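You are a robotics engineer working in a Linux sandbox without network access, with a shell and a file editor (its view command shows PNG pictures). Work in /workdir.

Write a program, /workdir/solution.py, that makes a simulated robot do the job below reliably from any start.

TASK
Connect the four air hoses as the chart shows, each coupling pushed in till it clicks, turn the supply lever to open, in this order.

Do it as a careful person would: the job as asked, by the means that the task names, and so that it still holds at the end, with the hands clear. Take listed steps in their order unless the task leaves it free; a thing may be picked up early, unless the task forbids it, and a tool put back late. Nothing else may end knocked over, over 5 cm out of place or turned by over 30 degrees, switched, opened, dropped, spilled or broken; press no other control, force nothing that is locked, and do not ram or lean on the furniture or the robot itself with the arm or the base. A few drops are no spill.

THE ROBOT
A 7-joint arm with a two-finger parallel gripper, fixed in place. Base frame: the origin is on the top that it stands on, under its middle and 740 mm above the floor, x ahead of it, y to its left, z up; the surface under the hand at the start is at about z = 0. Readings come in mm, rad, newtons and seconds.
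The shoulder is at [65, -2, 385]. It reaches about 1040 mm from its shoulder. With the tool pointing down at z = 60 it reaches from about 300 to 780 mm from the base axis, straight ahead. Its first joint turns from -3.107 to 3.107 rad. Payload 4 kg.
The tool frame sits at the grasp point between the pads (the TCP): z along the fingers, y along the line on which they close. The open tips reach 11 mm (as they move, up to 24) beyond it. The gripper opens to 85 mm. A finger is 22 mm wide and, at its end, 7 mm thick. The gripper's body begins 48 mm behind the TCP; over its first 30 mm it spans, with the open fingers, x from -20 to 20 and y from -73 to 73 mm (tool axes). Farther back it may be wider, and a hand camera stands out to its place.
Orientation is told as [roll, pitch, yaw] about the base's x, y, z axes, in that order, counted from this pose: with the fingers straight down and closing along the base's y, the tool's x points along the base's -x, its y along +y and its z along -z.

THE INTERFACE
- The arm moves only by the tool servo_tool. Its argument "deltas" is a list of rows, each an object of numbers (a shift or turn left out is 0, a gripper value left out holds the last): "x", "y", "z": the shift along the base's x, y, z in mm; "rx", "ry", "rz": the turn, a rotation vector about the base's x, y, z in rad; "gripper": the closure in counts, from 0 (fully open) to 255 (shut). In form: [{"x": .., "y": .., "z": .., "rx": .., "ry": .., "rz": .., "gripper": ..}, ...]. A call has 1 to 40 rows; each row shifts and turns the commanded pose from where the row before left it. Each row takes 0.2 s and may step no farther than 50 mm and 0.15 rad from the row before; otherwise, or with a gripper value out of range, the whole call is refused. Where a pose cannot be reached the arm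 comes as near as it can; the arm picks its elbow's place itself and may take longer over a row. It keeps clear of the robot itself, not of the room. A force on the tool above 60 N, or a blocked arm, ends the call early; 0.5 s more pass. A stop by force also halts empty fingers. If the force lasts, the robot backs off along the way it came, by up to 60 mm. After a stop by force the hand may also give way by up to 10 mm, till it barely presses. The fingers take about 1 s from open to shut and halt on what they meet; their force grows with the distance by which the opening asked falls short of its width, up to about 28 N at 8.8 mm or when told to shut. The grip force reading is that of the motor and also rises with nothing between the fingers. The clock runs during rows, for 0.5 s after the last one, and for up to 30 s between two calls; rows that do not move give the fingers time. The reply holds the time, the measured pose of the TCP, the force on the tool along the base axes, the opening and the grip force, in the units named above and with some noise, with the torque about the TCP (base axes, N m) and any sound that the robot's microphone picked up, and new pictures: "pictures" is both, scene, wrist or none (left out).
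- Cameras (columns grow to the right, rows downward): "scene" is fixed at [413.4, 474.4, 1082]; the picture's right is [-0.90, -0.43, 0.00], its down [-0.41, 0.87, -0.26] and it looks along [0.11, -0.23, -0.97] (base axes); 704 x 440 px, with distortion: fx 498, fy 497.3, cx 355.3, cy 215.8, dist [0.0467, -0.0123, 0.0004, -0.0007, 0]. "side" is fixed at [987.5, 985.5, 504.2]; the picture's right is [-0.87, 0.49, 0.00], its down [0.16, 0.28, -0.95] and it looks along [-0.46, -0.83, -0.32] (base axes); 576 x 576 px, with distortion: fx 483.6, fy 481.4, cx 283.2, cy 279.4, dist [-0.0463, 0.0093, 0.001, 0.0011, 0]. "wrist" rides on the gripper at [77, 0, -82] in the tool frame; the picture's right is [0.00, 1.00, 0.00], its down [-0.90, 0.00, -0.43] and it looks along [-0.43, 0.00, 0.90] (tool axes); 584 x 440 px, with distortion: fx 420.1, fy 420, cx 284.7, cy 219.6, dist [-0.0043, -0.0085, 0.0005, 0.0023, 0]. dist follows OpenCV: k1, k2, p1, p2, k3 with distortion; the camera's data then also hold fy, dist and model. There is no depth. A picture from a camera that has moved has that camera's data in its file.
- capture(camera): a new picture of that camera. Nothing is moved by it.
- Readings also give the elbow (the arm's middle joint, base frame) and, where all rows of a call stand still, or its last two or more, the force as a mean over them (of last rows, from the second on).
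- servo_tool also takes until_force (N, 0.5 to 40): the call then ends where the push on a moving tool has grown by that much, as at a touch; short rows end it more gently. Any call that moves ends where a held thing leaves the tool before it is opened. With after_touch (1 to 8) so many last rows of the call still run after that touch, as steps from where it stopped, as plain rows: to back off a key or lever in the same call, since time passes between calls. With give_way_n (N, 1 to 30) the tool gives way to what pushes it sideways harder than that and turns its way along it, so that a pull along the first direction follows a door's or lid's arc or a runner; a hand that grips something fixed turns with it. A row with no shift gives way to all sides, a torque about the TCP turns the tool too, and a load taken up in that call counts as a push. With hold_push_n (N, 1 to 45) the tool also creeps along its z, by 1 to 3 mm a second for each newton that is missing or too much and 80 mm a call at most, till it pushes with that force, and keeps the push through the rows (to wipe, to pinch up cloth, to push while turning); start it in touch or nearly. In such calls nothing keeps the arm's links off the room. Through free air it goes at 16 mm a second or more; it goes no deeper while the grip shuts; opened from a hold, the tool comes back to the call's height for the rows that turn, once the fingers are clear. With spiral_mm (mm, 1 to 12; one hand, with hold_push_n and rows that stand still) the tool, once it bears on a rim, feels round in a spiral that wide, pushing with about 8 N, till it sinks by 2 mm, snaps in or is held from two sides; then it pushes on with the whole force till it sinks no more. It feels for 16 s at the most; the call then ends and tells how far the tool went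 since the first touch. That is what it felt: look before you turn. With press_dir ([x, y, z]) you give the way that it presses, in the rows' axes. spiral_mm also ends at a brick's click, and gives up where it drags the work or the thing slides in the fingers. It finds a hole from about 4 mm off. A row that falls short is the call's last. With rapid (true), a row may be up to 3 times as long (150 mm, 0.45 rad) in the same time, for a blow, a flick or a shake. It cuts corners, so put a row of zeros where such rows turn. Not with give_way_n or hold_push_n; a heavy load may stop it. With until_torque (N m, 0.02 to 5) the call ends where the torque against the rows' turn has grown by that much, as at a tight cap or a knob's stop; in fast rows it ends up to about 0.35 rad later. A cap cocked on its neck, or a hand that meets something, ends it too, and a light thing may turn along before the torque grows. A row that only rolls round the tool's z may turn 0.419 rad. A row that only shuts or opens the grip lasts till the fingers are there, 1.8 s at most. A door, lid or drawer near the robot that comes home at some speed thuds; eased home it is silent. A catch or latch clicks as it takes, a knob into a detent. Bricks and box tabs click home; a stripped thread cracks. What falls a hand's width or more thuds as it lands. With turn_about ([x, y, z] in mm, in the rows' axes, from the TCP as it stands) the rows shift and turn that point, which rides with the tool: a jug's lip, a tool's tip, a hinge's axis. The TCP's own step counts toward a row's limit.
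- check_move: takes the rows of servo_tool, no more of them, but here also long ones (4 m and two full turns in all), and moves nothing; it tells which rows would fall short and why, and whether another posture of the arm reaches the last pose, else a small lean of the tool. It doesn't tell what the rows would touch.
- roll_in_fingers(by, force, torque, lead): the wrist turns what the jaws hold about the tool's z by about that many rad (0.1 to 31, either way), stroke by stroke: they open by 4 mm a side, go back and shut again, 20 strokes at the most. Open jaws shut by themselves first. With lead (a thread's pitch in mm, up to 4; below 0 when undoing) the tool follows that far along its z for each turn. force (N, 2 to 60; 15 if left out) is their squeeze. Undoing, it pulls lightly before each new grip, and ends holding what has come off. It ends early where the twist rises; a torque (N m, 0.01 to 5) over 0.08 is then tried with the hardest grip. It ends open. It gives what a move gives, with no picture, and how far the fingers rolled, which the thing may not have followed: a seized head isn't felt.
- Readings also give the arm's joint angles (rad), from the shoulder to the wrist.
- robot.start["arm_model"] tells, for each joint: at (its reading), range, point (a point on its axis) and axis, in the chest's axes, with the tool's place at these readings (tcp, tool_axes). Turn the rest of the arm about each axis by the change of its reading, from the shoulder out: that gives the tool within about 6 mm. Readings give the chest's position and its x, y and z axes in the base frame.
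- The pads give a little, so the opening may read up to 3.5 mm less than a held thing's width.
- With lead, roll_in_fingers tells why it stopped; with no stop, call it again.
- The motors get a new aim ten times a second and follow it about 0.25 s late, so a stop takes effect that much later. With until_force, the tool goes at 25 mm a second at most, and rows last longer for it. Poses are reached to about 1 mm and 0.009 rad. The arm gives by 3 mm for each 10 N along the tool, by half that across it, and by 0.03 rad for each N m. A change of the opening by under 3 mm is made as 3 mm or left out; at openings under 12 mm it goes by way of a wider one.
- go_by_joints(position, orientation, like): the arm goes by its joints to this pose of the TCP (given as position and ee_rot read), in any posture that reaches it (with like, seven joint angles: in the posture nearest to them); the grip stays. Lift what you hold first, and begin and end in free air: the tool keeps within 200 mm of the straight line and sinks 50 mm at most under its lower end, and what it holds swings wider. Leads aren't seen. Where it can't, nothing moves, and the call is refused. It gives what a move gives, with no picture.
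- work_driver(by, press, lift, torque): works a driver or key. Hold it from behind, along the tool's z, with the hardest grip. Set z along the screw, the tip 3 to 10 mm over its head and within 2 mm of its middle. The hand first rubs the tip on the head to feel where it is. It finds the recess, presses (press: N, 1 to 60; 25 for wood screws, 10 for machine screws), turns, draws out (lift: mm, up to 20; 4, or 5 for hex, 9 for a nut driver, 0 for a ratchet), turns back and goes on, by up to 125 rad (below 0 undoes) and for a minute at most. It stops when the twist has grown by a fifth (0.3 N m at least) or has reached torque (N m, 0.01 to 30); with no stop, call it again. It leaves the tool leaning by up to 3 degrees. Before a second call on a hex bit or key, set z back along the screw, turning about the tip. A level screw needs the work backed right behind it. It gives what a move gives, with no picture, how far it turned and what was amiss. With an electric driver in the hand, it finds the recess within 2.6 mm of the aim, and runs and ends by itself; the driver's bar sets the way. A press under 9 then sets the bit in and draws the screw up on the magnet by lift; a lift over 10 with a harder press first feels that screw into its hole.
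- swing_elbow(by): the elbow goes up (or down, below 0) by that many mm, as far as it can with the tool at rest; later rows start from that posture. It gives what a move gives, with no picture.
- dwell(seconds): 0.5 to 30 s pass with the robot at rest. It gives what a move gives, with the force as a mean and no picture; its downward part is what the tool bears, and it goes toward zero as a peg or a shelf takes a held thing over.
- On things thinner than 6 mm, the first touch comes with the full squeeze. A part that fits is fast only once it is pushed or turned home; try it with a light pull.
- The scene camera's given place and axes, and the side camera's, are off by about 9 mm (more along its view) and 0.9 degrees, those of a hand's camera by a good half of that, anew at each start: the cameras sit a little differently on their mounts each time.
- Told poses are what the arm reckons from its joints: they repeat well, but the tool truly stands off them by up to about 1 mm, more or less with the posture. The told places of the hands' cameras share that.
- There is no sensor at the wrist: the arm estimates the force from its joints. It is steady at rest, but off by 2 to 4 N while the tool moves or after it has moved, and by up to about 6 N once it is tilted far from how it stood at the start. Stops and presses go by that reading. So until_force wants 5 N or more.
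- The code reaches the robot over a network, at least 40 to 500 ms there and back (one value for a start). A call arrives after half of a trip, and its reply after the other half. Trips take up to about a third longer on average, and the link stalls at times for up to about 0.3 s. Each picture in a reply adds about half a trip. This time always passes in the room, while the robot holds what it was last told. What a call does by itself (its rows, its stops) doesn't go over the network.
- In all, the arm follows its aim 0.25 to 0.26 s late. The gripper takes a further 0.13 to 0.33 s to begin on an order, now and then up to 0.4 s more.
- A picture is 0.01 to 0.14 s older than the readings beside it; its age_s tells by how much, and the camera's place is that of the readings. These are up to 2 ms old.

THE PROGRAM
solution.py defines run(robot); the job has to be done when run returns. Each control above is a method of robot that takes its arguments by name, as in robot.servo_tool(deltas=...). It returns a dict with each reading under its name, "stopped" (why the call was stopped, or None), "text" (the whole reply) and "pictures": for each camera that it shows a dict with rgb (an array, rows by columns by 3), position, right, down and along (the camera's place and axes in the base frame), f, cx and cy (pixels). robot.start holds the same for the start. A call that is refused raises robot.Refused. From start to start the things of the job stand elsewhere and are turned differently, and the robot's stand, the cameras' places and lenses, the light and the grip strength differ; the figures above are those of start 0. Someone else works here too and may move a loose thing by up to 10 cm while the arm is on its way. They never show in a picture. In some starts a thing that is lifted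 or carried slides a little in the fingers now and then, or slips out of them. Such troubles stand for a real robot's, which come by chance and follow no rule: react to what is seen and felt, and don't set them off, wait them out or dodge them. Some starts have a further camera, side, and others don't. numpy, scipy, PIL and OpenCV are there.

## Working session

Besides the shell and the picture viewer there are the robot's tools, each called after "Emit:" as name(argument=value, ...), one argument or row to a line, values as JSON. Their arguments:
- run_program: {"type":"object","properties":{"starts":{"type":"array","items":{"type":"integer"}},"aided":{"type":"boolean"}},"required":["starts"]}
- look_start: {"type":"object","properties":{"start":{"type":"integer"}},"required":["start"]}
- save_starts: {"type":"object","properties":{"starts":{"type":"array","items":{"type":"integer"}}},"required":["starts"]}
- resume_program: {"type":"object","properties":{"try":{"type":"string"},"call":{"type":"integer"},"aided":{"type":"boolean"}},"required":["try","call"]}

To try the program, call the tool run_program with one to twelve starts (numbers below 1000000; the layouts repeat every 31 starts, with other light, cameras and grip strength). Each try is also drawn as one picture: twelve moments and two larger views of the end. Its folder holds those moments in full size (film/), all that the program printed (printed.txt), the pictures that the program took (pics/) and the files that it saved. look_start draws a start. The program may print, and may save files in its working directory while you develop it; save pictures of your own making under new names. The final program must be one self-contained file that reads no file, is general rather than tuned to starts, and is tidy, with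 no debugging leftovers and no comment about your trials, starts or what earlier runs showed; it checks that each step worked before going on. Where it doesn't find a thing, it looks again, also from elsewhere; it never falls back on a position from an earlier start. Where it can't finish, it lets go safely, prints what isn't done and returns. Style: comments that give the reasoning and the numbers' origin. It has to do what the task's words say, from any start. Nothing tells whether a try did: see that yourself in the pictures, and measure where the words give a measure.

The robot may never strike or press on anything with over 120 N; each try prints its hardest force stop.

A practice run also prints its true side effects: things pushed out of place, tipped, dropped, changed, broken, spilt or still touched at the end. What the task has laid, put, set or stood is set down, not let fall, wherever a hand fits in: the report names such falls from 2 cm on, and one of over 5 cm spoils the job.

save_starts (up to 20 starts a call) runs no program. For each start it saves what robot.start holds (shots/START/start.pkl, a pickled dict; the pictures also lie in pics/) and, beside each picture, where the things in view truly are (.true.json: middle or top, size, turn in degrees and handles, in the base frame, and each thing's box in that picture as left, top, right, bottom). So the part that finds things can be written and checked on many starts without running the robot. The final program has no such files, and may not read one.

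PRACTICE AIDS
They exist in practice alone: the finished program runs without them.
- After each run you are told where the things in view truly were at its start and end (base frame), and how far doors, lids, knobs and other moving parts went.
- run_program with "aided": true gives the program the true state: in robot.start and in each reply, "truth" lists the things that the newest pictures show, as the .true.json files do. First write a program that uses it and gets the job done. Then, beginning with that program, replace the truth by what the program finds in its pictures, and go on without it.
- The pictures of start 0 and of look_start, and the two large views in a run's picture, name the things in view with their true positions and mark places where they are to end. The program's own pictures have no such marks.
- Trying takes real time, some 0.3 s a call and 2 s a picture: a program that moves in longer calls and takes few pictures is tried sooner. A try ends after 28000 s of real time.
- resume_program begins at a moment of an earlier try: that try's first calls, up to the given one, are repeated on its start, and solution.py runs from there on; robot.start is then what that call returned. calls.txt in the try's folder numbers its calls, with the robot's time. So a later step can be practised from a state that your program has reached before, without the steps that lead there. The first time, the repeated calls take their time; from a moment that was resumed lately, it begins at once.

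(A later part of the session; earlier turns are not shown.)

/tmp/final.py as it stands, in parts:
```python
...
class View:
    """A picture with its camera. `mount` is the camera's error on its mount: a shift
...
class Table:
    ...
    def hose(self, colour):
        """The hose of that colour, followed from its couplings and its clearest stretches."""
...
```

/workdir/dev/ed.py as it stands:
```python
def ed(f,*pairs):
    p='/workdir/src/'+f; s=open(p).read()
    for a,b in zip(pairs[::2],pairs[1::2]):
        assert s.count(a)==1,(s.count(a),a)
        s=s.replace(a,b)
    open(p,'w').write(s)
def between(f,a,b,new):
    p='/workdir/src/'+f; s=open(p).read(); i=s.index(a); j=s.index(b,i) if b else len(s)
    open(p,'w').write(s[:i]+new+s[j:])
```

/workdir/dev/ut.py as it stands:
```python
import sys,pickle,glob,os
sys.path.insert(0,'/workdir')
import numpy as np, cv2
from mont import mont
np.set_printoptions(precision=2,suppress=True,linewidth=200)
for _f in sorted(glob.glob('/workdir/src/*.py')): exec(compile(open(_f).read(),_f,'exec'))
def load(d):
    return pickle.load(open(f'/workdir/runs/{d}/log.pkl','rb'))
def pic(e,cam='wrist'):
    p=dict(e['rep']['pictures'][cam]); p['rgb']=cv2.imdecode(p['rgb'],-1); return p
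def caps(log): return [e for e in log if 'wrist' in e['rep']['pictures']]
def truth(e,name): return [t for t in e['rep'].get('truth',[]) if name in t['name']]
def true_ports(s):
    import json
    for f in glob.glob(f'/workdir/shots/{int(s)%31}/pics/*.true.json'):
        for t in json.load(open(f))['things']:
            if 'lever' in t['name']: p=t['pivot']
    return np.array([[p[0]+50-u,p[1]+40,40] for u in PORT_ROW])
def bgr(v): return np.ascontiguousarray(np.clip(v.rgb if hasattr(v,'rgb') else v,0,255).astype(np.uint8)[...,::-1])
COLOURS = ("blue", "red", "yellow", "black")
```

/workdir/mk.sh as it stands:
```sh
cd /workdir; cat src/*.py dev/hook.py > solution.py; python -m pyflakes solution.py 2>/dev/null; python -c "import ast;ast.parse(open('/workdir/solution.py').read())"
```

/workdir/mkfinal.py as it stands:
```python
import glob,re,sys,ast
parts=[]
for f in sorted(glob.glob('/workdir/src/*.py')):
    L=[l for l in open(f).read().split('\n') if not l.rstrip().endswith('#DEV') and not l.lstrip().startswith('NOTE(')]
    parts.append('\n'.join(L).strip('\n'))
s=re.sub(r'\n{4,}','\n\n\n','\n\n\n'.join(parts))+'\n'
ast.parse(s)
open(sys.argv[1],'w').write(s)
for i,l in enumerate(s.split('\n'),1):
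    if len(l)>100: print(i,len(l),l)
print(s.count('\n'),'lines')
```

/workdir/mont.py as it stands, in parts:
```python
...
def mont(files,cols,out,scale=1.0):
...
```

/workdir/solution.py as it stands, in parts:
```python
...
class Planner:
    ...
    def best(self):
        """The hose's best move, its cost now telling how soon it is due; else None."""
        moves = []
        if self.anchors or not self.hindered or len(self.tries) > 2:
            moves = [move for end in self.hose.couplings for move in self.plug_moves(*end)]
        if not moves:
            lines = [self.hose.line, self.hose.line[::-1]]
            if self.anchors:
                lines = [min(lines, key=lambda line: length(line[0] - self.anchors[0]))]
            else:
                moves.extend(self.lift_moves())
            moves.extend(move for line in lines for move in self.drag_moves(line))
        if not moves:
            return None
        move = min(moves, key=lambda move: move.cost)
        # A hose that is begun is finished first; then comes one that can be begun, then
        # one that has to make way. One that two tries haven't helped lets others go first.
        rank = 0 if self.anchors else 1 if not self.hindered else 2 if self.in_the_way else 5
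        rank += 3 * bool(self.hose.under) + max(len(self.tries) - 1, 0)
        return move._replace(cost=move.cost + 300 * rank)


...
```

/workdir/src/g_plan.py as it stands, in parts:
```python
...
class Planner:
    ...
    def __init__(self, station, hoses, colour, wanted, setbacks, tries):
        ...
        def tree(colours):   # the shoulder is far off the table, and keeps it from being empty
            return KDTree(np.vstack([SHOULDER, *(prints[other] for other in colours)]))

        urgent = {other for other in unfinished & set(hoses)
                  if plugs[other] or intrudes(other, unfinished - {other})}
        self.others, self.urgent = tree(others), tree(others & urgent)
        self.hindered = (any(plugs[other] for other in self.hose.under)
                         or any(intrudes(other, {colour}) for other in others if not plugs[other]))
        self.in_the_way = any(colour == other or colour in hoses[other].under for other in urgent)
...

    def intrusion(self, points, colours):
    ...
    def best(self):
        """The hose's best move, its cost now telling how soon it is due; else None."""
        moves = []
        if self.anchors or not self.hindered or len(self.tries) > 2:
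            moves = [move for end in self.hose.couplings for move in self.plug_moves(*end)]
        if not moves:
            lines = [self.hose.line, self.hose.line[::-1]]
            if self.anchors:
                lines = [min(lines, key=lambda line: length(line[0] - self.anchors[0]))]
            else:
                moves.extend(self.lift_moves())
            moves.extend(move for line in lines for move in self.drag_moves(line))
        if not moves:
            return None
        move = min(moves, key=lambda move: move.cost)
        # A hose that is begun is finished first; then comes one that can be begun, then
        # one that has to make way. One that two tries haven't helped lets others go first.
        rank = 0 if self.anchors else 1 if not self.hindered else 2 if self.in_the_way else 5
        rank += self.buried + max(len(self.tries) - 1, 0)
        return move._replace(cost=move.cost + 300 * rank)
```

View /workdir/v/a.png

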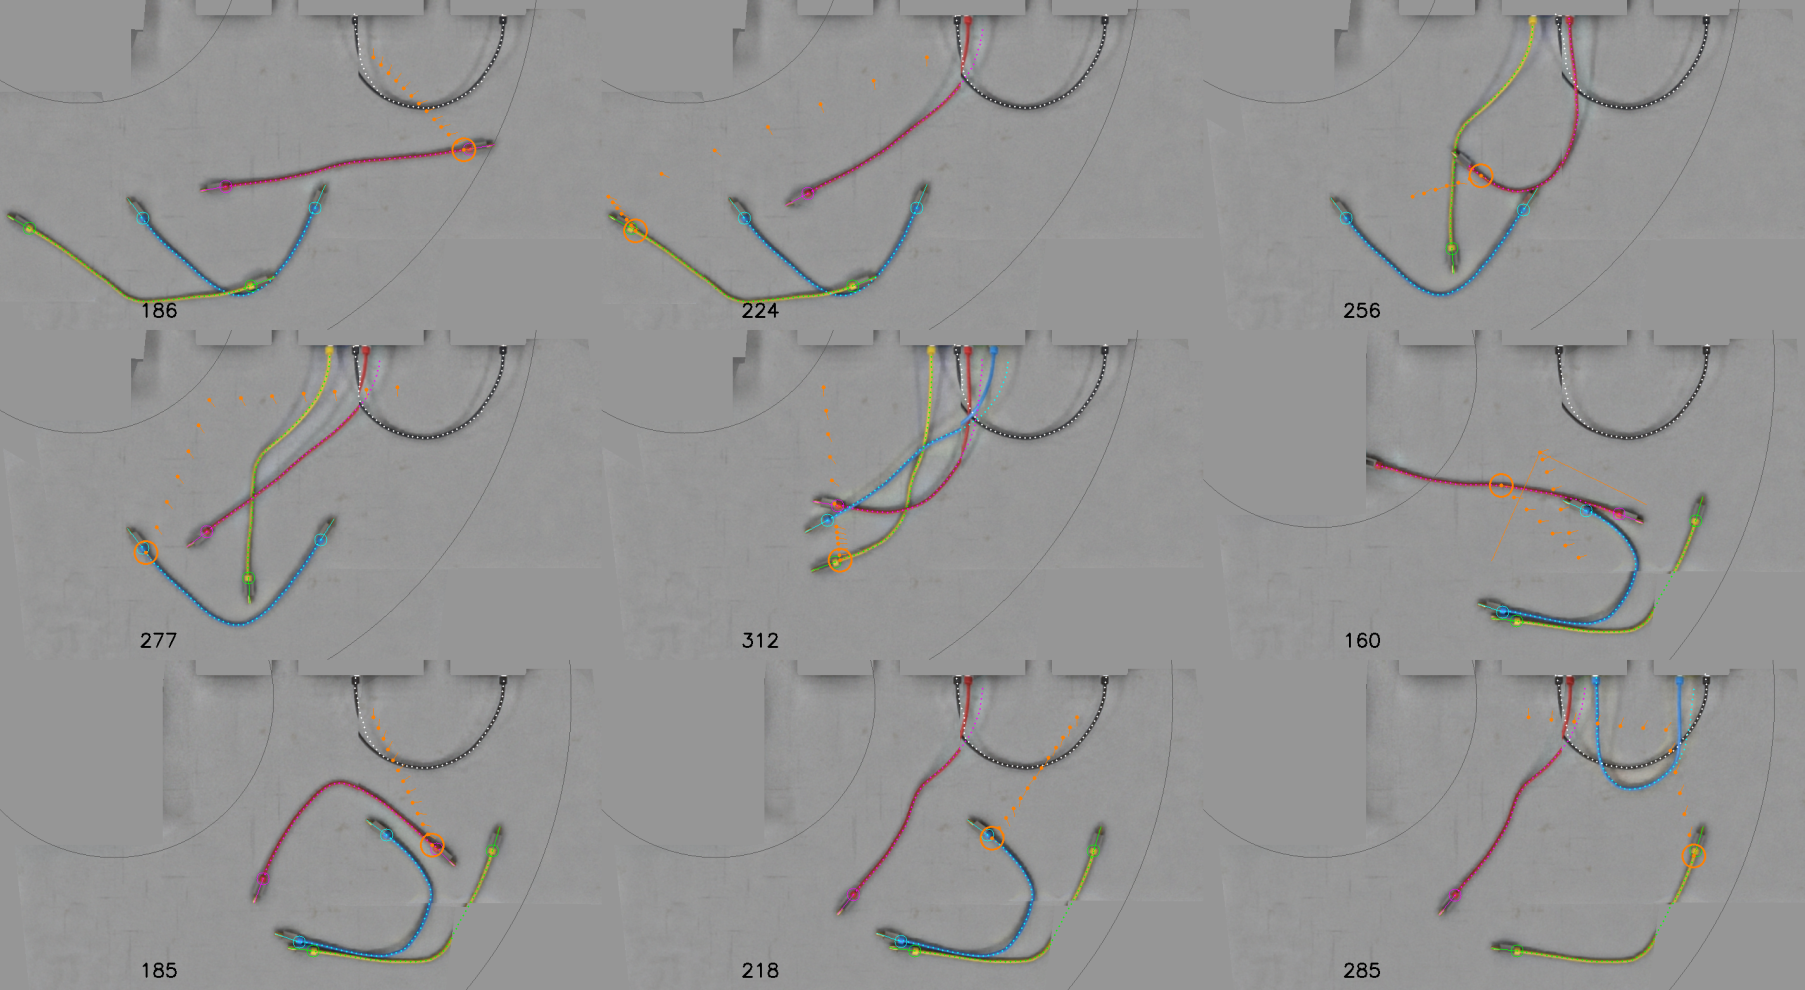

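```bash
cd /workdir/dev; grep -n "buried\|hose.under" ../src/g_plan.py; python - <<'E'
from ed import *
if 'buried' not in open('/workdir/src/g_plan.py').read():
    ed('g_plan.py','''        self.in_the_way = any(colour == other or colour in hoses[other].under for other in urgent)
''','''        self.in_the_way = any(colour == other or colour in hoses[other].under for other in urgent)
        # Ranks lost by lying under a loose, a begun or a finished hose. Waiting doesn't
        # free a begun hose from a finished one, and only gets more hoses begun.
        waits = (3, 0.5, 0) if self.anchors else (3, 3, 3)
        self.buried = max((waits[plugs[other]] for other in self.hose.under), default=0)
''','rank += 3 * bool(self.hose.under) +','rank += self.buried +')
E
for s in 256 24 39; do echo == $s; head -1 ../runs/028_start$s/notes.txt; done
awk '$1>=241 && $1<=296' ../runs/028_start256/notes.txt | cut -c1-150; echo; awk '$1>=304 && $1<=364' ../runs/028_start24/notes.txt | cut -c1-150; echo;  awk '$1>=421 && $1<=469' ../runs/028_start39/notes.txt | cut -c1-150
```

```text
63:        self.hindered = (any(plugs[other] for other in self.hose.under)
265:        rank += 3 * bool(self.hose.under) + max(len(self.tries) - 1, 0)
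== 256
30 54.5 ports [721.2 160.8  40.1 520.  161.3  40.  281.4 161.2  40. ] [2 2 4 5 5 4 3 2]
== 24
30 42.3 ports [721.1 109.1  40.1 519.9 109.2  40.2 280.8 109.7  40. ] [2 2 4 4 4 5 3 2]
== 39
30 45.2 ports [720.5 159.3  40.1 519.7 159.7  40.  280.7 159.9  40. ] [2 2 4 4 4 3 3 2]
241 412.6 PLAN [('blu', 2, 327), ('yel', 7, 318)] -> ('yellow', 7)
246 421.6 confirm [-0.4 -0.   0. ] -0.05 0.0 307.52
251 429.4 grip 11.6 [-0.1 -0.2  0.1  0.  -0.   0. ] [ 2.5 -0.3  2. ]
258 440.8 miss 12.43 []
263 445.9 miss 12.33 []
268 451.0 miss 12.13 []
273 456.2 miss 12.33 []
278 461.2 miss 12.23 []
283 467.6 push [ 1.3  5.5 -0.3] [ 3.1  2.1 -0.8] 11.2 None
284 468.9 push [ 0.3  4.5 -0.3] [ 3.6  7.6 -0.8] 11.2 None
285 470.3 push [0.5 3.4 0.8] [ 2.5 12.  -0.1] 11.2 None
286 471.7 push [ 0.8 -1.2  0.9] [ 3.9 12.  -0.2] 11.2 snap
296 484.5 PLAN [('blu', None, 2406), ('yel', 5, 43)] -> ('yellow', 5)

304 461.5 PLAN [('blu', 2, 339), ('bla', 0, 56)] -> ('black', 0)
309 470.6 confirm [-0.5  0.6  0. ] -0.3 0.0 149.73
314 478.4 grip 11.7 [ 0.2 -0.  -0.1 -0.  -0.  -0. ] [ 2.4 -1.1  1.8]
325 496.9 miss 14.47 []
330 501.4 miss 14.47 []
335 506.1 miss 14.57 []
340 510.7 miss 14.47 []
345 516.3 push [ 0.1  7.7 -0.1] [3.  6.6 0.5] 11.7 None
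346 517.6 push [-0.1  7.2  0. ] [ 2.8  9.3 -0.3] 11.7 None
347 518.8 push [0.1 6.5 0.4] [ 2.1 13.2 -0.3] 11.7 None
348 520.0 push [-0.7  6.1  0. ] [ 2.6 17.3  0.7] 11.7 None
349 521.2 push [-0.2  4.7  1.2] [ 3.6 21.1 -0.2] 11.7 None
350 522.5 push [ 0.8 -0.4  0.3] [ 2.9 17.6  1.4] 11.7 snap
364 541.3 PLAN [('blu', 2, 327)] -> ('blue', 2)

421 624.4 PLAN [('yel', 7, 315)] -> ('yellow', 7)
424 630.8 confirm [ 0.4 -0.1  0. ] 0.16 0.0 252.29
429 638.1 grip 11.7 [-0.4 -0.4 -0.5 -0.   0.   0. ] [0.7 0.1 1.8]
436 647.6 miss 12.64 []
441 652.4 miss 12.24 []
446 657.0 miss 12.24 []
451 662.9 push [ 0.4  6.5 -0.4] [-4.   8.7 -3.1] 11.7 None
452 664.1 push [0.7 6.2 0.9] [-4.9 14.7 -2.3] 11.7 None
453 665.4 push [0.8 5.3 0.8] [-5.8 20.9 -0.9] 11.7 None
454 666.6 push [0.6 4.  0.2] [-5.3 25.6  0.9] 11.7 None
455 667.9 push [0.6 3.1 0.3] [-5.9 31.3  0.3] 11.7 None
455 667.9 sway
456 669.1 push [ 0.4  3.  -0.2] [-5.  30.2  9.9] 11.7 None
456 669.1 sway
457 670.4 push [0.8 2.9 0.1] [-10.3  32.4  -0.6] 11.7 None
457 670.4 sway
458 671.8 push [-0.1  2.8  0.4] [ 1.3 27.8 -0.5] 11.7 None
458 671.8 sway
459 673.1 push [-0.  -1.6  2.5] [-3.3 22.1 -3.8] 11.7 snap
469 685.4 PLAN [('yel', 5, 43)] -> ('yellow', 5)
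```

```bash
cd /workdir/dev; cat > t20.py <<'E'
from t6 import *
import re,collections
cnt=collections.defaultdict(list); E=[]
for b in sys.argv[1:]:
  for d in sorted(glob.glob(f'/workdir/runs/{b}_start*')):
    if not os.path.exists(d+'/notes.txt'): continue
    s=int(d.split('start')[1]); L=open(d+'/notes.txt').read().split('\n')
    P=np.array(re.search(r'\[(.*?)\]',L[0])[1].split(),float).reshape(3,3)
    mid=np.round((P[1,0]-19)/50)*50; e=P[:,0]-(mid+np.array([220,19,-220])); E.append(e)
    out=[];port=None;seen=set()
    for l in L:
        if 'PLAN' in l:
            m=re.search(r"-> \('(\w+)', (\w+)\)",l); port=m and m[2]; col=m and m[1]; k=0
        elif 'miss' in l: k+=1
        elif 'push' in l and 'snap' in l:
            cnt[(port,col in seen)].append(k); seen.add(col)
            if k: out.append(f'{port}:{k}')
    print(b,s,e,*out)
print(np.mean(E,0),np.std(E,0))
for k in sorted(cnt): print(k,np.bincount(cnt[k],minlength=9))
print(np.bincount(sum(cnt.values(),[])))
E
python t20.py 024 027 028
```

```text
024 23 [-0.3 -0.2 -0.1] 6:2 3:2
024 24 [1.  0.9 0.9] 1:3
024 25 [-0.2  0.1 -0.1] 5:2 1:5
024 28 [1.1 1.  0.9]
024 29 [0.3 0.2 0.3] 1:1 2:1 6:1 5:10
024 40 [-0.3 -0.2 -0.1] 4:1
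024 46 [-0.7 -0.8 -0.6] 5:2 1:1
024 48 [-0.4 -0.4 -0.4]
024 50 [-0.3 -0.5 -0.5] 0:1
024 52 [-0.2 -0.3 -0.3] 4:1
024 53 [-0.1  0.   0. ] 6:2
027 1 [0.2 0.2 0.4]
027 10 [0.8 0.6 0.6] 2:1
027 12 [0.  0.1 0. ] 2:1
027 13 [0.6 0.7 0.8]
027 132 [0.9 0.8 0.9]
027 148 [1.3 0.9 1.2]
027 216 [-0.2 -0.5 -0.8] 6:1 1:1
027 256 [1.3 1.  1.3] 3:3
027 29 [0.3 0.2 0.1] 5:2 4:3
027 30 [0.3 0.4 0.6]
027 53 [-0.1  0.   0.2] 1:4
027 58 [-0.3 -0.3 -0.4] 5:1 2:1
028 1 [0.2 0.3 0.2]
028 10 [0.5 0.4 0.3]
028 13 [0.8 0.8 0.7] 5:2
028 132 [1.  0.9 0.9] 1:2
028 24 [1.1 0.9 0.8] 0:4
028 25 [0.5 0.4 0.5] 2:1 6:1 1:1
028 256 [1.2 1.  1.4] 7:5
028 28 [0.9 0.9 1.1] 0:1 1:1
028 39 [0.5 0.7 0.7] 6:2 1:1 7:3
028 46 [-0.5 -0.7 -0.5] 2:1 3:1
028 53 [-0.1  0.   0.2]
028 55 [-0.8 -0.9 -0.7] 3:1 1:1
[0.29 0.25 0.3 ] [0.6  0.56 0.6 ]
('0', False) [13  1  0  0  0  0  0  0  0]
('0', True) [19  1  0  0  1  0  0  0  0]
('1', False) [7 2 0 0 0 0 0 0 0]
('1', True) [16  5  1  1  1  1  0  0  0]
('2', False) [23  3  0  0  0  0  0  0  0]
('2', True) [6 3 0 0 0 0 0 0 0]
('3', False) [10  0  0  0  0  0  0  0  0]
('3', True) [21  2  1  1  0  0  0  0  0]
('4', False) [19  1  0  1  0  0  0  0  0]
('4', True) [13  1  0  0  0  0  0  0  0]
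('5', False) [6 0 2 0 0 0 0 0 0 0 1]
('5', True) [23  1  2  0  0  0  0  0  0]
('6', False) [22  1  2  0  0  0  0  0  0]
('6', True) [7 2 1 0 0 0 0 0 0]
('7', False) [24  0  0  1  0  1  0  0  0]
('7', True) [9 0 0 0 0 0 0 0 0]
[238  23   9   4   2   2   0   0   0   0   1]
```

```bash
cd /workdir; sh mk.sh; python mkfinal.py /tmp/final.py; cd dev; python t12.py 2 027_1:41,203
```

```text
1405 lines
027_start1 41 0.8 [('B', 'K', 1, 1, None, 1529), ('R', '', 1, 0, None, 1505), ('Y', '', 1, 1, None, 605), ('K', '', 1, 1, None, 838)]
027_start1 203 0.8 [('B', '', 1, 0, None, 1516), ('R', '', 1, 0, None, 1522), ('Y', 'B', 1, 0, None, 2414), ('K', '', 0, 1, None, 313)]
```

Emit:
run_program(
  starts=[1000,1001,1002,1003,1004,1005,1006,1007,1008,1009,1010,1011],
)

```text
start 1000: the program ran to its end; ended at 695 s after 462 calls; force stops 0; side effects: none; picture: runs/029_start1000/film.png
truly, at the start (base frame, mm): blue air hose middle [414.0, 300.0, 3.0]; blue hose coupling middle [624.0, 267.0, 7.0], turned -99.0 degrees; blue hose coupling middle [205.0, 338.0, 7.0], turned -101.0 degrees; black air hose middle [487.0, 220.0, 3.0]; black hose coupling middle [699.0, 234.0, 7.0], turned -86.0 degrees; black hose coupling middle [276.0, 202.0, 7.0], turned -86.0 degrees; red air hose middle [518.0, 379.0, 3.0]; red hose coupling middle [730.0, 401.0, 7.0], turned -84.0 degrees; red hose coupling middle [307.0, 360.0, 7.0], turned -84.0 degrees; yellow air hose middle [569.0, 304.0, 3.0]; yellow hose coupling middle [780.0, 285.0, 7.0], turned -94.0 degrees; yellow hose coupling middle [357.0, 324.0, 7.0], turned -98.0 degrees; supply lever middle [471.0, 120.0, 108.0], turned to 0.0 degrees (shut 0.0, open 90.0)
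truly, at the end (base frame, mm): blue air hose middle [616.0, 279.0, 21.0]; blue hose coupling middle [557.0, 169.0, 40.0], turned -179.0 degrees; blue hose coupling middle [680.0, 170.0, 39.0], turned 1.0 degrees; black air hose middle [599.0, 265.0, 19.0]; black hose coupling middle [720.0, 169.0, 40.0], turned -178.0 degrees; black hose coupling middle [481.0, 169.0, 40.0], turned 1.0 degrees; red air hose middle [419.0, 271.0, 21.0]; red hose coupling middle [519.0, 169.0, 40.0], turned 180.0 degrees; red hose coupling middle [320.0, 169.0, 40.0], turned 0.0 degrees; yellow air hose middle [360.0, 274.0, 22.0]; yellow hose coupling middle [280.0, 169.0, 40.0], turned -180.0 degrees; yellow hose coupling middle [443.0, 169.0, 40.0], turned -1.0 degrees; supply lever middle [450.0, 141.0, 108.0], turned to 90.0 degrees (shut 0.0, open 90.0)
truly, parts that move: supply lever turns from 0 (shut) to 90 (open) degrees: 0 at the start, 0 to 90 on the way, 90 at the end
All four hoses are connected as the chart shows, and the supply is open.
real 1006 cpu 20

start 1001: the program ran to its end; ended at 946 s after 550 calls; force stops 0; side effects: none; picture: runs/029_start1001/film.png
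truly, at the start (base frame, mm): blue air hose middle [559.0, 105.0, 3.0]; blue hose coupling middle [772.0, 118.0, 7.0], turned -87.0 degrees; blue hose coupling middle [347.0, 95.0, 7.0], turned -88.0 degrees; black air hose middle [349.0, 152.0, 4.0]; black hose coupling middle [548.0, 77.0, 7.0], turned -120.0 degrees; black hose coupling middle [145.0, 212.0, 7.0], turned -106.0 degrees; red air hose middle [409.0, 306.0, 3.0]; red hose coupling middle [622.0, 303.0, 7.0], turned -91.0 degrees; red hose coupling middle [197.0, 314.0, 7.0], turned -91.0 degrees; yellow air hose middle [474.0, 169.0, 4.0]; yellow hose coupling middle [686.0, 170.0, 7.0], turned -89.0 degrees; yellow hose coupling middle [262.0, 157.0, 7.0], turned -89.0 degrees; supply lever middle [421.0, 20.0, 108.0], turned to 0.0 degrees (shut 0.0, open 90.0)
truly, at the end (base frame, mm): blue air hose middle [566.0, 179.0, 21.0]; blue hose coupling middle [507.0, 70.0, 40.0], turned -178.0 degrees; blue hose coupling middle [630.0, 69.0, 40.0], turned -2.0 degrees; black air hose middle [550.0, 164.0, 26.0]; black hose coupling middle [431.0, 69.0, 40.0], turned -180.0 degrees; black hose coupling middle [670.0, 69.0, 40.0], turned -179.0 degrees; red air hose middle [367.0, 173.0, 32.0]; red hose coupling middle [469.0, 70.0, 40.0], turned 175.0 degrees; red hose coupling middle [270.0, 70.0, 40.0], turned -1.0 degrees; yellow air hose middle [312.0, 174.0, 27.0]; yellow hose coupling middle [393.0, 70.0, 40.0], turned -178.0 degrees; yellow hose coupling middle [230.0, 69.0, 40.0], turned 0.0 degrees; supply lever middle [400.0, 41.0, 108.0], turned to 90.0 degrees (shut 0.0, open 90.0)
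truly, parts that move: supply lever turns from 0 (shut) to 90 (open) degrees: 0 at the start, 0 to 90 on the way, 90 at the end
All four hoses are connected as the chart shows, and the supply is open.
real 1214 cpu 37

start 1002: the program ran to its end; ended at 64 s after 49 calls; force stops 0; side effects: none; picture: runs/029_start1002/film.png
truly, at the start (base frame, mm): blue air hose middle [522.0, 230.0, 3.0]; blue hose coupling middle [726.0, 288.0, 7.0], turned -74.0 degrees; blue hose coupling middle [317.0, 172.0, 7.0], turned -69.0 degrees; black air hose middle [739.0, 151.0, 3.0]; black hose coupling middle [941.0, 86.0, 7.0], turned -107.0 degrees; black hose coupling middle [537.0, 217.0, 7.0], turned -106.0 degrees; red air hose middle [554.0, 357.0, 3.0]; red hose coupling middle [765.0, 376.0, 7.0], turned -85.0 degrees; red hose coupling middle [342.0, 341.0, 7.0], turned -85.0 degrees; yellow air hose middle [595.0, 163.0, 4.0]; yellow hose coupling middle [808.0, 166.0, 7.0], turned -89.0 degrees; yellow hose coupling middle [384.0, 182.0, 8.0], turned 73.0 degrees; supply lever middle [571.0, 70.0, 108.0], turned to 0.0 degrees (shut 0.0, open 90.0)
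truly, at the end (base frame, mm): blue air hose middle [522.0, 230.0, 3.0]; blue hose coupling middle [726.0, 288.0, 7.0], turned -74.0 degrees; blue hose coupling middle [317.0, 172.0, 7.0], turned -69.0 degrees; black air hose middle [739.0, 151.0, 3.0]; black hose coupling middle [941.0, 86.0, 7.0], turned -107.0 degrees; black hose coupling middle [537.0, 217.0, 7.0], turned -106.0 degrees; red air hose middle [554.0, 357.0, 3.0]; red hose coupling middle [765.0, 376.0, 7.0], turned -85.0 degrees; red hose coupling middle [342.0, 341.0, 7.0], turned -85.0 degrees; yellow air hose middle [595.0, 163.0, 4.0]; yellow hose coupling middle [808.0, 166.0, 7.0], turned -89.0 degrees; yellow hose coupling middle [384.0, 182.0, 8.0], turned 73.0 degrees; supply lever middle [571.0, 70.0, 108.0], turned to 0.0 degrees (shut 0.0, open 90.0)
truly, parts that move: supply lever turns from 0 (shut) to 90 (open) degrees: 0 at the start, 0 to 0 on the way, 0 at the end
Stopped: the chart could not be read. Not done: port DOWN, port UP, port 1, port 2, port 3, port 4, port OUT, port IN, the supply lever.
real 75 cpu 2

start 1003: the program ran to its end; ended at 574 s after 371 calls; force stops 0; side effects: none; picture: runs/029_start1003/film.png
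truly, at the start (base frame, mm): blue air hose middle [438.0, 202.0, 3.0]; blue hose coupling middle [651.0, 206.0, 7.0], turned -90.0 degrees; blue hose coupling middle [226.0, 203.0, 7.0], turned -90.0 degrees; black air hose middle [605.0, 82.0, 3.0]; black hose coupling middle [816.0, 107.0, 7.0], turned -83.0 degrees; black hose coupling middle [394.0, 54.0, 7.0], turned -83.0 degrees; red air hose middle [490.0, 258.0, 3.0]; red hose coupling middle [702.0, 247.0, 7.0], turned -94.0 degrees; red hose coupling middle [278.0, 274.0, 7.0], turned -94.0 degrees; yellow air hose middle [521.0, 128.0, 3.0]; yellow hose coupling middle [731.0, 159.0, 7.0], turned -81.0 degrees; yellow hose coupling middle [311.0, 94.0, 7.0], turned -81.0 degrees; supply lever middle [521.0, -30.0, 108.0], turned to 0.0 degrees (shut 0.0, open 90.0)
truly, at the end (base frame, mm): blue air hose middle [666.0, 128.0, 21.0]; blue hose coupling middle [607.0, 19.0, 40.0], turned -179.0 degrees; blue hose coupling middle [730.0, 19.0, 40.0], turned 0.0 degrees; black air hose middle [649.0, 115.0, 21.0]; black hose coupling middle [770.0, 19.0, 40.0], turned -180.0 degrees; black hose coupling middle [531.0, 19.0, 40.0], turned 1.0 degrees; red air hose middle [468.0, 122.0, 25.0]; red hose coupling middle [569.0, 19.0, 40.0], turned -179.0 degrees; red hose coupling middle [370.0, 20.0, 40.0], turned -1.0 degrees; yellow air hose middle [411.0, 126.0, 21.0]; yellow hose coupling middle [493.0, 19.0, 40.0], turned 179.0 degrees; yellow hose coupling middle [330.0, 19.0, 40.0], turned 0.0 degrees; supply lever middle [500.0, -9.0, 108.0], turned to 90.0 degrees (shut 0.0, open 90.0)
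truly, parts that move: supply lever turns from 0 (shut) to 90 (open) degrees: 0 at the start, 0 to 90 on the way, 90 at the end
All four hoses are connected as the chart shows, and the supply is open.
real 800 cpu 18

start 1004: the program ran to its end; ended at 706 s after 436 calls; force stops 0; side effects: none; picture: runs/029_start1004/film.png
truly, at the start (base frame, mm): blue air hose middle [399.0, 207.0, 3.0]; blue hose coupling middle [611.0, 186.0, 7.0], turned -96.0 degrees; blue hose coupling middle [188.0, 231.0, 7.0], turned -96.0 degrees; black air hose middle [569.0, 103.0, 3.0]; black hose coupling middle [781.0, 98.0, 7.0], turned -91.0 degrees; black hose coupling middle [356.0, 104.0, 7.0], turned -91.0 degrees; red air hose middle [438.0, 273.0, 3.0]; red hose coupling middle [647.0, 237.0, 7.0], turned -100.0 degrees; red hose coupling middle [229.0, 312.0, 7.0], turned -100.0 degrees; yellow air hose middle [570.0, 49.0, 3.0]; yellow hose coupling middle [782.0, 50.0, 7.0], turned -89.0 degrees; yellow hose coupling middle [357.0, 44.0, 7.0], turned -89.0 degrees; supply lever middle [471.0, -30.0, 108.0], turned to 0.0 degrees (shut 0.0, open 90.0)
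truly, at the end (base frame, mm): blue air hose middle [623.0, 125.0, 23.0]; blue hose coupling middle [557.0, 20.0, 40.0], turned 1.0 degrees; blue hose coupling middle [680.0, 20.0, 40.0], turned 179.0 degrees; black air hose middle [606.0, 110.0, 29.0]; black hose coupling middle [720.0, 20.0, 40.0], turned 179.0 degrees; black hose coupling middle [481.0, 20.0, 40.0], turned 180.0 degrees; red air hose middle [422.0, 123.0, 37.0]; red hose coupling middle [519.0, 20.0, 40.0], turned 177.0 degrees; red hose coupling middle [320.0, 20.0, 40.0], turned -2.0 degrees; yellow air hose middle [361.0, 126.0, 21.0]; yellow hose coupling middle [443.0, 20.0, 40.0], turned 180.0 degrees; yellow hose coupling middle [280.0, 20.0, 40.0], turned 1.0 degrees; supply lever middle [450.0, -9.0, 108.0], turned to 90.0 degrees (shut 0.0, open 90.0); piping chart middle [857.0, -147.0, 133.0], turned -176.0 degrees
truly, parts that move: supply lever turns from 0 (shut) to 90 (open) degrees: 0 at the start, 0 to 90 on the way, 90 at the end
All four hoses are connected as the chart shows, and the supply is open.
real 916 cpu 22

start 1005: the program ran to its end; ended at 632 s after 405 calls; force stops 0; side effects: none; picture: runs/029_start1005/film.png
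truly, at the start (base frame, mm): blue air hose middle [490.0, 280.0, 5.0]; blue hose coupling middle [701.0, 294.0, 7.0], turned -89.0 degrees; blue hose coupling middle [285.0, 232.0, 7.0], turned -68.0 degrees; black air hose middle [402.0, 165.0, 3.0]; black hose coupling middle [612.0, 197.0, 7.0], turned -81.0 degrees; black hose coupling middle [192.0, 130.0, 7.0], turned -81.0 degrees; red air hose middle [363.0, 373.0, 3.0]; red hose coupling middle [575.0, 382.0, 7.0], turned -88.0 degrees; red hose coupling middle [150.0, 367.0, 7.0], turned -88.0 degrees; yellow air hose middle [333.0, 280.0, 3.0]; yellow hose coupling middle [543.0, 246.0, 7.0], turned -98.0 degrees; yellow hose coupling middle [123.0, 309.0, 7.0], turned -96.0 degrees; supply lever middle [371.0, 70.0, 108.0], turned to 0.0 degrees (shut 0.0, open 90.0)
truly, at the end (base frame, mm): blue air hose middle [518.0, 229.0, 22.0]; blue hose coupling middle [457.0, 120.0, 40.0], turned 179.0 degrees; blue hose coupling middle [580.0, 119.0, 40.0], turned 0.0 degrees; black air hose middle [500.0, 214.0, 20.0]; black hose coupling middle [620.0, 119.0, 40.0], turned -180.0 degrees; black hose coupling middle [381.0, 119.0, 40.0], turned 0.0 degrees; red air hose middle [318.0, 221.0, 21.0]; red hose coupling middle [419.0, 119.0, 40.0], turned -179.0 degrees; red hose coupling middle [220.0, 120.0, 40.0], turned 0.0 degrees; yellow air hose middle [261.0, 226.0, 21.0]; yellow hose coupling middle [343.0, 119.0, 40.0], turned 180.0 degrees; yellow hose coupling middle [180.0, 120.0, 40.0], turned -1.0 degrees; supply lever middle [350.0, 91.0, 108.0], turned to 90.0 degrees (shut 0.0, open 90.0); piping chart middle [765.0, -35.0, 133.0], turned -171.0 degrees
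truly, parts that move: supply lever turns from 0 (shut) to 90 (open) degrees: 0 at the start, 0 to 90 on the way, 90 at the end
All four hoses are connected as the chart shows, and the supply is open.
real 861 cpu 25

start 1006: the program ran to its end; ended at 653 s after 440 calls; force stops 0; side effects: none; picture: runs/029_start1006/film.png
truly, at the start (base frame, mm): blue air hose middle [433.0, 188.0, 3.0]; blue hose coupling middle [631.0, 115.0, 7.0], turned -118.0 degrees; blue hose coupling middle [226.0, 215.0, 7.0], turned -84.0 degrees; black air hose middle [441.0, 120.0, 3.0]; black hose coupling middle [650.0, 83.0, 7.0], turned -100.0 degrees; black hose coupling middle [231.0, 154.0, 7.0], turned -100.0 degrees; red air hose middle [675.0, 234.0, 3.0]; red hose coupling middle [880.0, 177.0, 7.0], turned -105.0 degrees; red hose coupling middle [470.0, 290.0, 7.0], turned -105.0 degrees; yellow air hose middle [550.0, 216.0, 5.0]; yellow hose coupling middle [762.0, 225.0, 7.0], turned 97.0 degrees; yellow hose coupling middle [345.0, 171.0, 7.0], turned -69.0 degrees; supply lever middle [521.0, 20.0, 108.0], turned to 0.0 degrees (shut 0.0, open 90.0)
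truly, at the end (base frame, mm): blue air hose middle [669.0, 177.0, 21.0]; blue hose coupling middle [607.0, 69.0, 40.0], turned 179.0 degrees; blue hose coupling middle [730.0, 69.0, 40.0], turned -180.0 degrees; black air hose middle [650.0, 164.0, 30.0]; black hose coupling middle [531.0, 69.0, 40.0], turned -179.0 degrees; black hose coupling middle [770.0, 69.0, 40.0], turned -178.0 degrees; red air hose middle [472.0, 172.0, 25.0]; red hose coupling middle [569.0, 69.0, 40.0], turned 1.0 degrees; red hose coupling middle [370.0, 70.0, 40.0], turned 179.0 degrees; yellow air hose middle [415.0, 173.0, 22.0]; yellow hose coupling middle [330.0, 70.0, 40.0], turned 180.0 degrees; yellow hose coupling middle [493.0, 69.0, 40.0], turned 0.0 degrees; supply lever middle [500.0, 41.0, 108.0], turned to 90.0 degrees (shut 0.0, open 90.0); piping chart middle [922.0, -73.0, 133.0], turned -170.0 degrees
truly, parts that move: supply lever turns from 0 (shut) to 90 (open) degrees: 0 at the start, 0 to 90 on the way, 90 at the end
All four hoses are connected as the chart shows, and the supply is open.
real 876 cpu 27

start 1007: the program ran to its end; ended at 695 s after 463 calls; force stops 0; side effects: none; picture: runs/029_start1007/film.png
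truly, at the start (base frame, mm): blue air hose middle [391.0, 196.0, 3.0]; blue hose coupling middle [600.0, 234.0, 7.0], turned -82.0 degrees; blue hose coupling middle [183.0, 157.0, 7.0], turned -79.0 degrees; black air hose middle [596.0, 114.0, 3.0]; black hose coupling middle [803.0, 161.0, 7.0], turned -77.0 degrees; black hose coupling middle [390.0, 62.0, 7.0], turned -77.0 degrees; red air hose middle [562.0, 255.0, 3.0]; red hose coupling middle [774.0, 244.0, 7.0], turned -94.0 degrees; red hose coupling middle [349.0, 265.0, 7.0], turned -93.0 degrees; yellow air hose middle [497.0, 163.0, 3.0]; yellow hose coupling middle [706.0, 202.0, 7.0], turned -79.0 degrees; yellow hose coupling middle [289.0, 120.0, 7.0], turned -79.0 degrees; supply lever middle [471.0, 20.0, 108.0], turned to 0.0 degrees (shut 0.0, open 90.0)
truly, at the end (base frame, mm): blue air hose middle [623.0, 176.0, 25.0]; blue hose coupling middle [557.0, 69.0, 40.0], turned 0.0 degrees; blue hose coupling middle [680.0, 69.0, 40.0], turned -180.0 degrees; black air hose middle [601.0, 167.0, 23.0]; black hose coupling middle [720.0, 69.0, 40.0], turned 180.0 degrees; black hose coupling middle [481.0, 70.0, 40.0], turned 177.0 degrees; red air hose middle [418.0, 171.0, 20.0]; red hose coupling middle [519.0, 70.0, 40.0], turned -179.0 degrees; red hose coupling middle [320.0, 69.0, 40.0], turned 0.0 degrees; yellow air hose middle [360.0, 177.0, 22.0]; yellow hose coupling middle [443.0, 69.0, 40.0], turned 180.0 degrees; yellow hose coupling middle [280.0, 69.0, 40.0], turned 0.0 degrees; supply lever middle [450.0, 41.0, 108.0], turned to 90.0 degrees (shut 0.0, open 90.0)
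truly, parts that move: supply lever turns from 0 (shut) to 90 (open) degrees: 0 at the start, 0 to 90 on the way, 90 at the end
All four hoses are connected as the chart shows, and the supply is open.
real 943 cpu 26

start 1008: the program ran to its end; ended at 675 s after 443 calls; force stops 0; side effects: none; picture: runs/029_start1008/film.png
truly, at the start (base frame, mm): blue air hose middle [282.0, 224.0, 3.0]; blue hose coupling middle [494.0, 216.0, 7.0], turned -93.0 degrees; blue hose coupling middle [70.0, 235.0, 7.0], turned -93.0 degrees; black air hose middle [529.0, 112.0, 3.0]; black hose coupling middle [737.0, 69.0, 7.0], turned -101.0 degrees; black hose coupling middle [320.0, 150.0, 7.0], turned -101.0 degrees; red air hose middle [388.0, 303.0, 3.0]; red hose coupling middle [600.0, 286.0, 7.0], turned -95.0 degrees; red hose coupling middle [176.0, 325.0, 7.0], turned -95.0 degrees; yellow air hose middle [351.0, 84.0, 3.0]; yellow hose coupling middle [563.0, 93.0, 7.0], turned -87.0 degrees; yellow hose coupling middle [139.0, 72.0, 7.0], turned -87.0 degrees; supply lever middle [371.0, 20.0, 108.0], turned to 0.0 degrees (shut 0.0, open 90.0)
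truly, at the end (base frame, mm): blue air hose middle [521.0, 175.0, 23.0]; blue hose coupling middle [457.0, 70.0, 40.0], turned 0.0 degrees; blue hose coupling middle [580.0, 69.0, 40.0], turned 179.0 degrees; black air hose middle [498.0, 165.0, 30.0]; black hose coupling middle [381.0, 69.0, 40.0], turned -180.0 degrees; black hose coupling middle [620.0, 69.0, 40.0], turned -1.0 degrees; red air hose middle [317.0, 172.0, 24.0]; red hose coupling middle [419.0, 69.0, 40.0], turned -180.0 degrees; red hose coupling middle [220.0, 69.0, 40.0], turned 0.0 degrees; yellow air hose middle [259.0, 176.0, 21.0]; yellow hose coupling middle [343.0, 69.0, 40.0], turned -180.0 degrees; yellow hose coupling middle [180.0, 70.0, 40.0], turned 0.0 degrees; supply lever middle [350.0, 41.0, 108.0], turned to 90.0 degrees (shut 0.0, open 90.0)
truly, parts that move: supply lever turns from 0 (shut) to 90 (open) degrees: 0 at the start, 0 to 90 on the way, 90 at the end
All four hoses are connected as the chart shows, and the supply is open.
real 890 cpu 23

start 1009: the program ran to its end; ended at 632 s after 397 calls; force stops 0; side effects: none; picture: runs/029_start1009/film.png
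truly, at the start (base frame, mm): blue air hose middle [454.0, 74.0, 3.0]; blue hose coupling middle [662.0, 119.0, 7.0], turned -78.0 degrees; blue hose coupling middle [247.0, 31.0, 7.0], turned -77.0 degrees; black air hose middle [614.0, 40.0, 5.0]; black hose coupling middle [823.0, 56.0, 7.0], turned -97.0 degrees; black hose coupling middle [412.0, -20.0, 7.0], turned -71.0 degrees; red air hose middle [537.0, 187.0, 3.0]; red hose coupling middle [750.0, 193.0, 7.0], turned -89.0 degrees; red hose coupling middle [325.0, 185.0, 7.0], turned -89.0 degrees; yellow air hose middle [551.0, 25.0, 4.0]; yellow hose coupling middle [759.0, -17.0, 7.0], turned 82.0 degrees; yellow hose coupling middle [341.0, 41.0, 7.0], turned -89.0 degrees; supply lever middle [521.0, -80.0, 108.0], turned to 0.0 degrees (shut 0.0, open 90.0)
truly, at the end (base frame, mm): blue air hose middle [666.0, 78.0, 21.0]; blue hose coupling middle [730.0, -31.0, 40.0], turned -179.0 degrees; blue hose coupling middle [607.0, -31.0, 40.0], turned 0.0 degrees; black air hose middle [649.0, 64.0, 28.0]; black hose coupling middle [531.0, -31.0, 40.0], turned 180.0 degrees; black hose coupling middle [770.0, -31.0, 40.0], turned -179.0 degrees; red air hose middle [468.0, 71.0, 20.0]; red hose coupling middle [569.0, -31.0, 40.0], turned -179.0 degrees; red hose coupling middle [370.0, -31.0, 40.0], turned 1.0 degrees; yellow air hose middle [412.0, 76.0, 22.0]; yellow hose coupling middle [493.0, -31.0, 40.0], turned -180.0 degrees; yellow hose coupling middle [330.0, -31.0, 40.0], turned -1.0 degrees; supply lever middle [500.0, -59.0, 108.0], turned to 90.0 degrees (shut 0.0, open 90.0)
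truly, parts that move: supply lever turns from 0 (shut) to 90 (open) degrees: 0 at the start, 0 to 90 on the way, 90 at the end
All four hoses are connected as the chart shows, and the supply is open.
real 817 cpu 18

start 1010: the program ran to its end; ended at 1104 s after 577 calls; force stops 0; side effects: none; picture: runs/029_start1010/film.png
truly, at the start (base frame, mm): blue air hose middle [437.0, 207.0, 3.0]; blue hose coupling middle [649.0, 185.0, 7.0], turned -97.0 degrees; blue hose coupling middle [227.0, 232.0, 7.0], turned -95.0 degrees; black air hose middle [516.0, 89.0, 3.0]; black hose coupling middle [728.0, 102.0, 7.0], turned -86.0 degrees; black hose coupling middle [304.0, 73.0, 7.0], turned -86.0 degrees; red air hose middle [511.0, 218.0, 4.0]; red hose coupling middle [724.0, 225.0, 7.0], turned -88.0 degrees; red hose coupling middle [299.0, 211.0, 7.0], turned -91.0 degrees; yellow air hose middle [584.0, 68.0, 3.0]; yellow hose coupling middle [797.0, 76.0, 7.0], turned -87.0 degrees; yellow hose coupling middle [372.0, 55.0, 7.0], turned -87.0 degrees; supply lever middle [471.0, -30.0, 108.0], turned to 0.0 degrees (shut 0.0, open 90.0)
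truly, at the end (base frame, mm): blue air hose middle [618.0, 128.0, 21.0]; blue hose coupling middle [557.0, 19.0, 40.0], turned -179.0 degrees; blue hose coupling middle [680.0, 19.0, 40.0], turned -1.0 degrees; black air hose middle [600.0, 113.0, 29.0]; black hose coupling middle [481.0, 19.0, 40.0], turned -180.0 degrees; black hose coupling middle [720.0, 19.0, 40.0], turned 179.0 degrees; red air hose middle [422.0, 103.0, 49.0]; red hose coupling middle [519.0, 20.0, 40.0], turned 179.0 degrees; red hose coupling middle [320.0, 19.0, 40.0], turned 1.0 degrees; yellow air hose middle [367.0, 124.0, 19.0]; yellow hose coupling middle [443.0, 20.0, 40.0], turned -179.0 degrees; yellow hose coupling middle [280.0, 19.0, 40.0], turned -1.0 degrees; supply lever middle [450.0, -9.0, 108.0], turned to 90.0 degrees (shut 0.0, open 90.0); piping chart middle [871.0, -134.0, 133.0], turned -170.0 degrees
truly, parts that move: supply lever turns from 0 (shut) to 90 (open) degrees: 0 at the start, 0 to 90 on the way, 90 at the end
All four hoses are connected as the chart shows, and the supply is open.
real 1280 cpu 32

start 1011: the program ran to its end; ended at 563 s after 398 calls; force stops 0; side effects: none; picture: runs/029_start1011/film.png
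truly, at the start (base frame, mm): blue air hose middle [539.0, 240.0, 3.0]; blue hose coupling middle [751.0, 229.0, 7.0], turned -94.0 degrees; blue hose coupling middle [327.0, 255.0, 7.0], turned -94.0 degrees; black air hose middle [591.0, 110.0, 3.0]; black hose coupling middle [803.0, 134.0, 7.0], turned -83.0 degrees; black hose coupling middle [381.0, 81.0, 7.0], turned -83.0 degrees; red air hose middle [523.0, 311.0, 3.0]; red hose coupling middle [735.0, 330.0, 7.0], turned -86.0 degrees; red hose coupling middle [311.0, 297.0, 7.0], turned -86.0 degrees; yellow air hose middle [562.0, 194.0, 3.0]; yellow hose coupling middle [775.0, 190.0, 7.0], turned -91.0 degrees; yellow hose coupling middle [350.0, 195.0, 7.0], turned -91.0 degrees; supply lever middle [571.0, 20.0, 108.0], turned to 0.0 degrees (shut 0.0, open 90.0)
truly, at the end (base frame, mm): blue air hose middle [718.0, 178.0, 24.0]; blue hose coupling middle [657.0, 70.0, 40.0], turned 180.0 degrees; blue hose coupling middle [780.0, 70.0, 40.0], turned -180.0 degrees; black air hose middle [699.0, 164.0, 21.0]; black hose coupling middle [581.0, 70.0, 40.0], turned -180.0 degrees; black hose coupling middle [820.0, 70.0, 40.0], turned 1.0 degrees; red air hose middle [519.0, 172.0, 24.0]; red hose coupling middle [619.0, 70.0, 40.0], turned -180.0 degrees; red hose coupling middle [420.0, 70.0, 40.0], turned -2.0 degrees; yellow air hose middle [459.0, 174.0, 20.0]; yellow hose coupling middle [380.0, 70.0, 40.0], turned 178.0 degrees; yellow hose coupling middle [543.0, 70.0, 40.0], turned 0.0 degrees; supply lever middle [550.0, 41.0, 108.0], turned to 90.0 degrees (shut 0.0, open 90.0)
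truly, parts that move: supply lever turns from 0 (shut) to 90 (open) degrees: 0 at the start, 0 to 90 on the way, 90 at the end
All four hoses are connected as the chart shows, and the supply is open.
real 796 cpu 21
```

```bash
cd /workdir/dev; python sm.py 029; cat > t21.py <<'E'
from t6 import *
es=[e for e in caps(load('029_start1002')) if 'study_chart' in e['stack']]
mont([bgr(View(pic(e),np.zeros(6))) for e in es],3,'/workdir/v/a.png',1)
E
python t21.py
```

```text
1000 | 37:Y~ 61:B~ 83:K0 !miss 123:K4 155:R6 184:R3 219:Y7 248:Y~ 265:Y5 302:B2 !miss !miss !miss !miss !miss !miss !miss !miss !sway !sway !sway !sway 385:B1 !miss !miss !miss !sway !sway !sway
1001 | 44:Y~ 66:K~ 90:B~ 113:B2 149:B~ 167:B1 !conf 176:B~ 195:K~ 217:Y5 248:Y~ 268:Y~ 288:B~ 306:B~ 324:K4 355:Y7 392:K0 427:B1 462:R6 497:R3
1002 | <reach@40> <reach@41> <reach@43> <reach@45>
1003 | 41:Y~ 62:K4 97:K~ 118:K0 !miss !miss 160:Y7 188:Y5 220:R3 254:R6 284:B2 319:B1
1004 | 44:B~ 67:K~ 91:K~ 114:Y7 149:Y5 180:B2 !miss !miss 225:B1 261:K4 301:K~ 321:K0 355:R3 392:R6
1005 | 44:B~ 69:Y~ 98:K0 138:K4 176:R6 210:R3 246:Y7 278:Y5 313:B2 350:B1
1006 | 43:Y~ 68:B~ 94:R~ 119:K~ 145:Y7 173:Y5 213:R3 248:R6 280:B2 317:B1 353:K4 387:K0
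1007 | 44:B~ 68:Y~ 89:K~ 110:K4 139:K~ 158:K~ 176:R6 207:R3 242:K~ 259:K~ 277:Y7 307:Y5 339:K0 374:B2 !miss 409:B1 !miss
1008 | 40:B~ 66:K~ 89:Y~ 110:Y7 142:Y5 174:R6 206:R3 240:B2 275:B~ 300:B~ 318:B1 355:K4 387:K0
1009 | 43:K~ 67:Y~ 90:B1 123:B2 158:R3 192:R6 !miss !miss !miss !sway !sway !sway !sway 249:Y5 282:Y7 313:K4 348:K0
1010 | 44:K~ 70:Y5 !miss !miss !miss 122:Y~ 146:Y~ 171:Y7 209:R3 246:R~ 265:R~ 291:R~ 311:K~ 331:R~ 354:R6 !carry <the held thing left t@364> 375:R6 409:B2 446:B1 487:K4 524:K0
1011 | 40:B~ 63:Y~ 85:K~ 107:K4 141:K0 178:Y5 205:Y7 240:R6 271:R3 306:B2 !miss 345:B1 !miss
```

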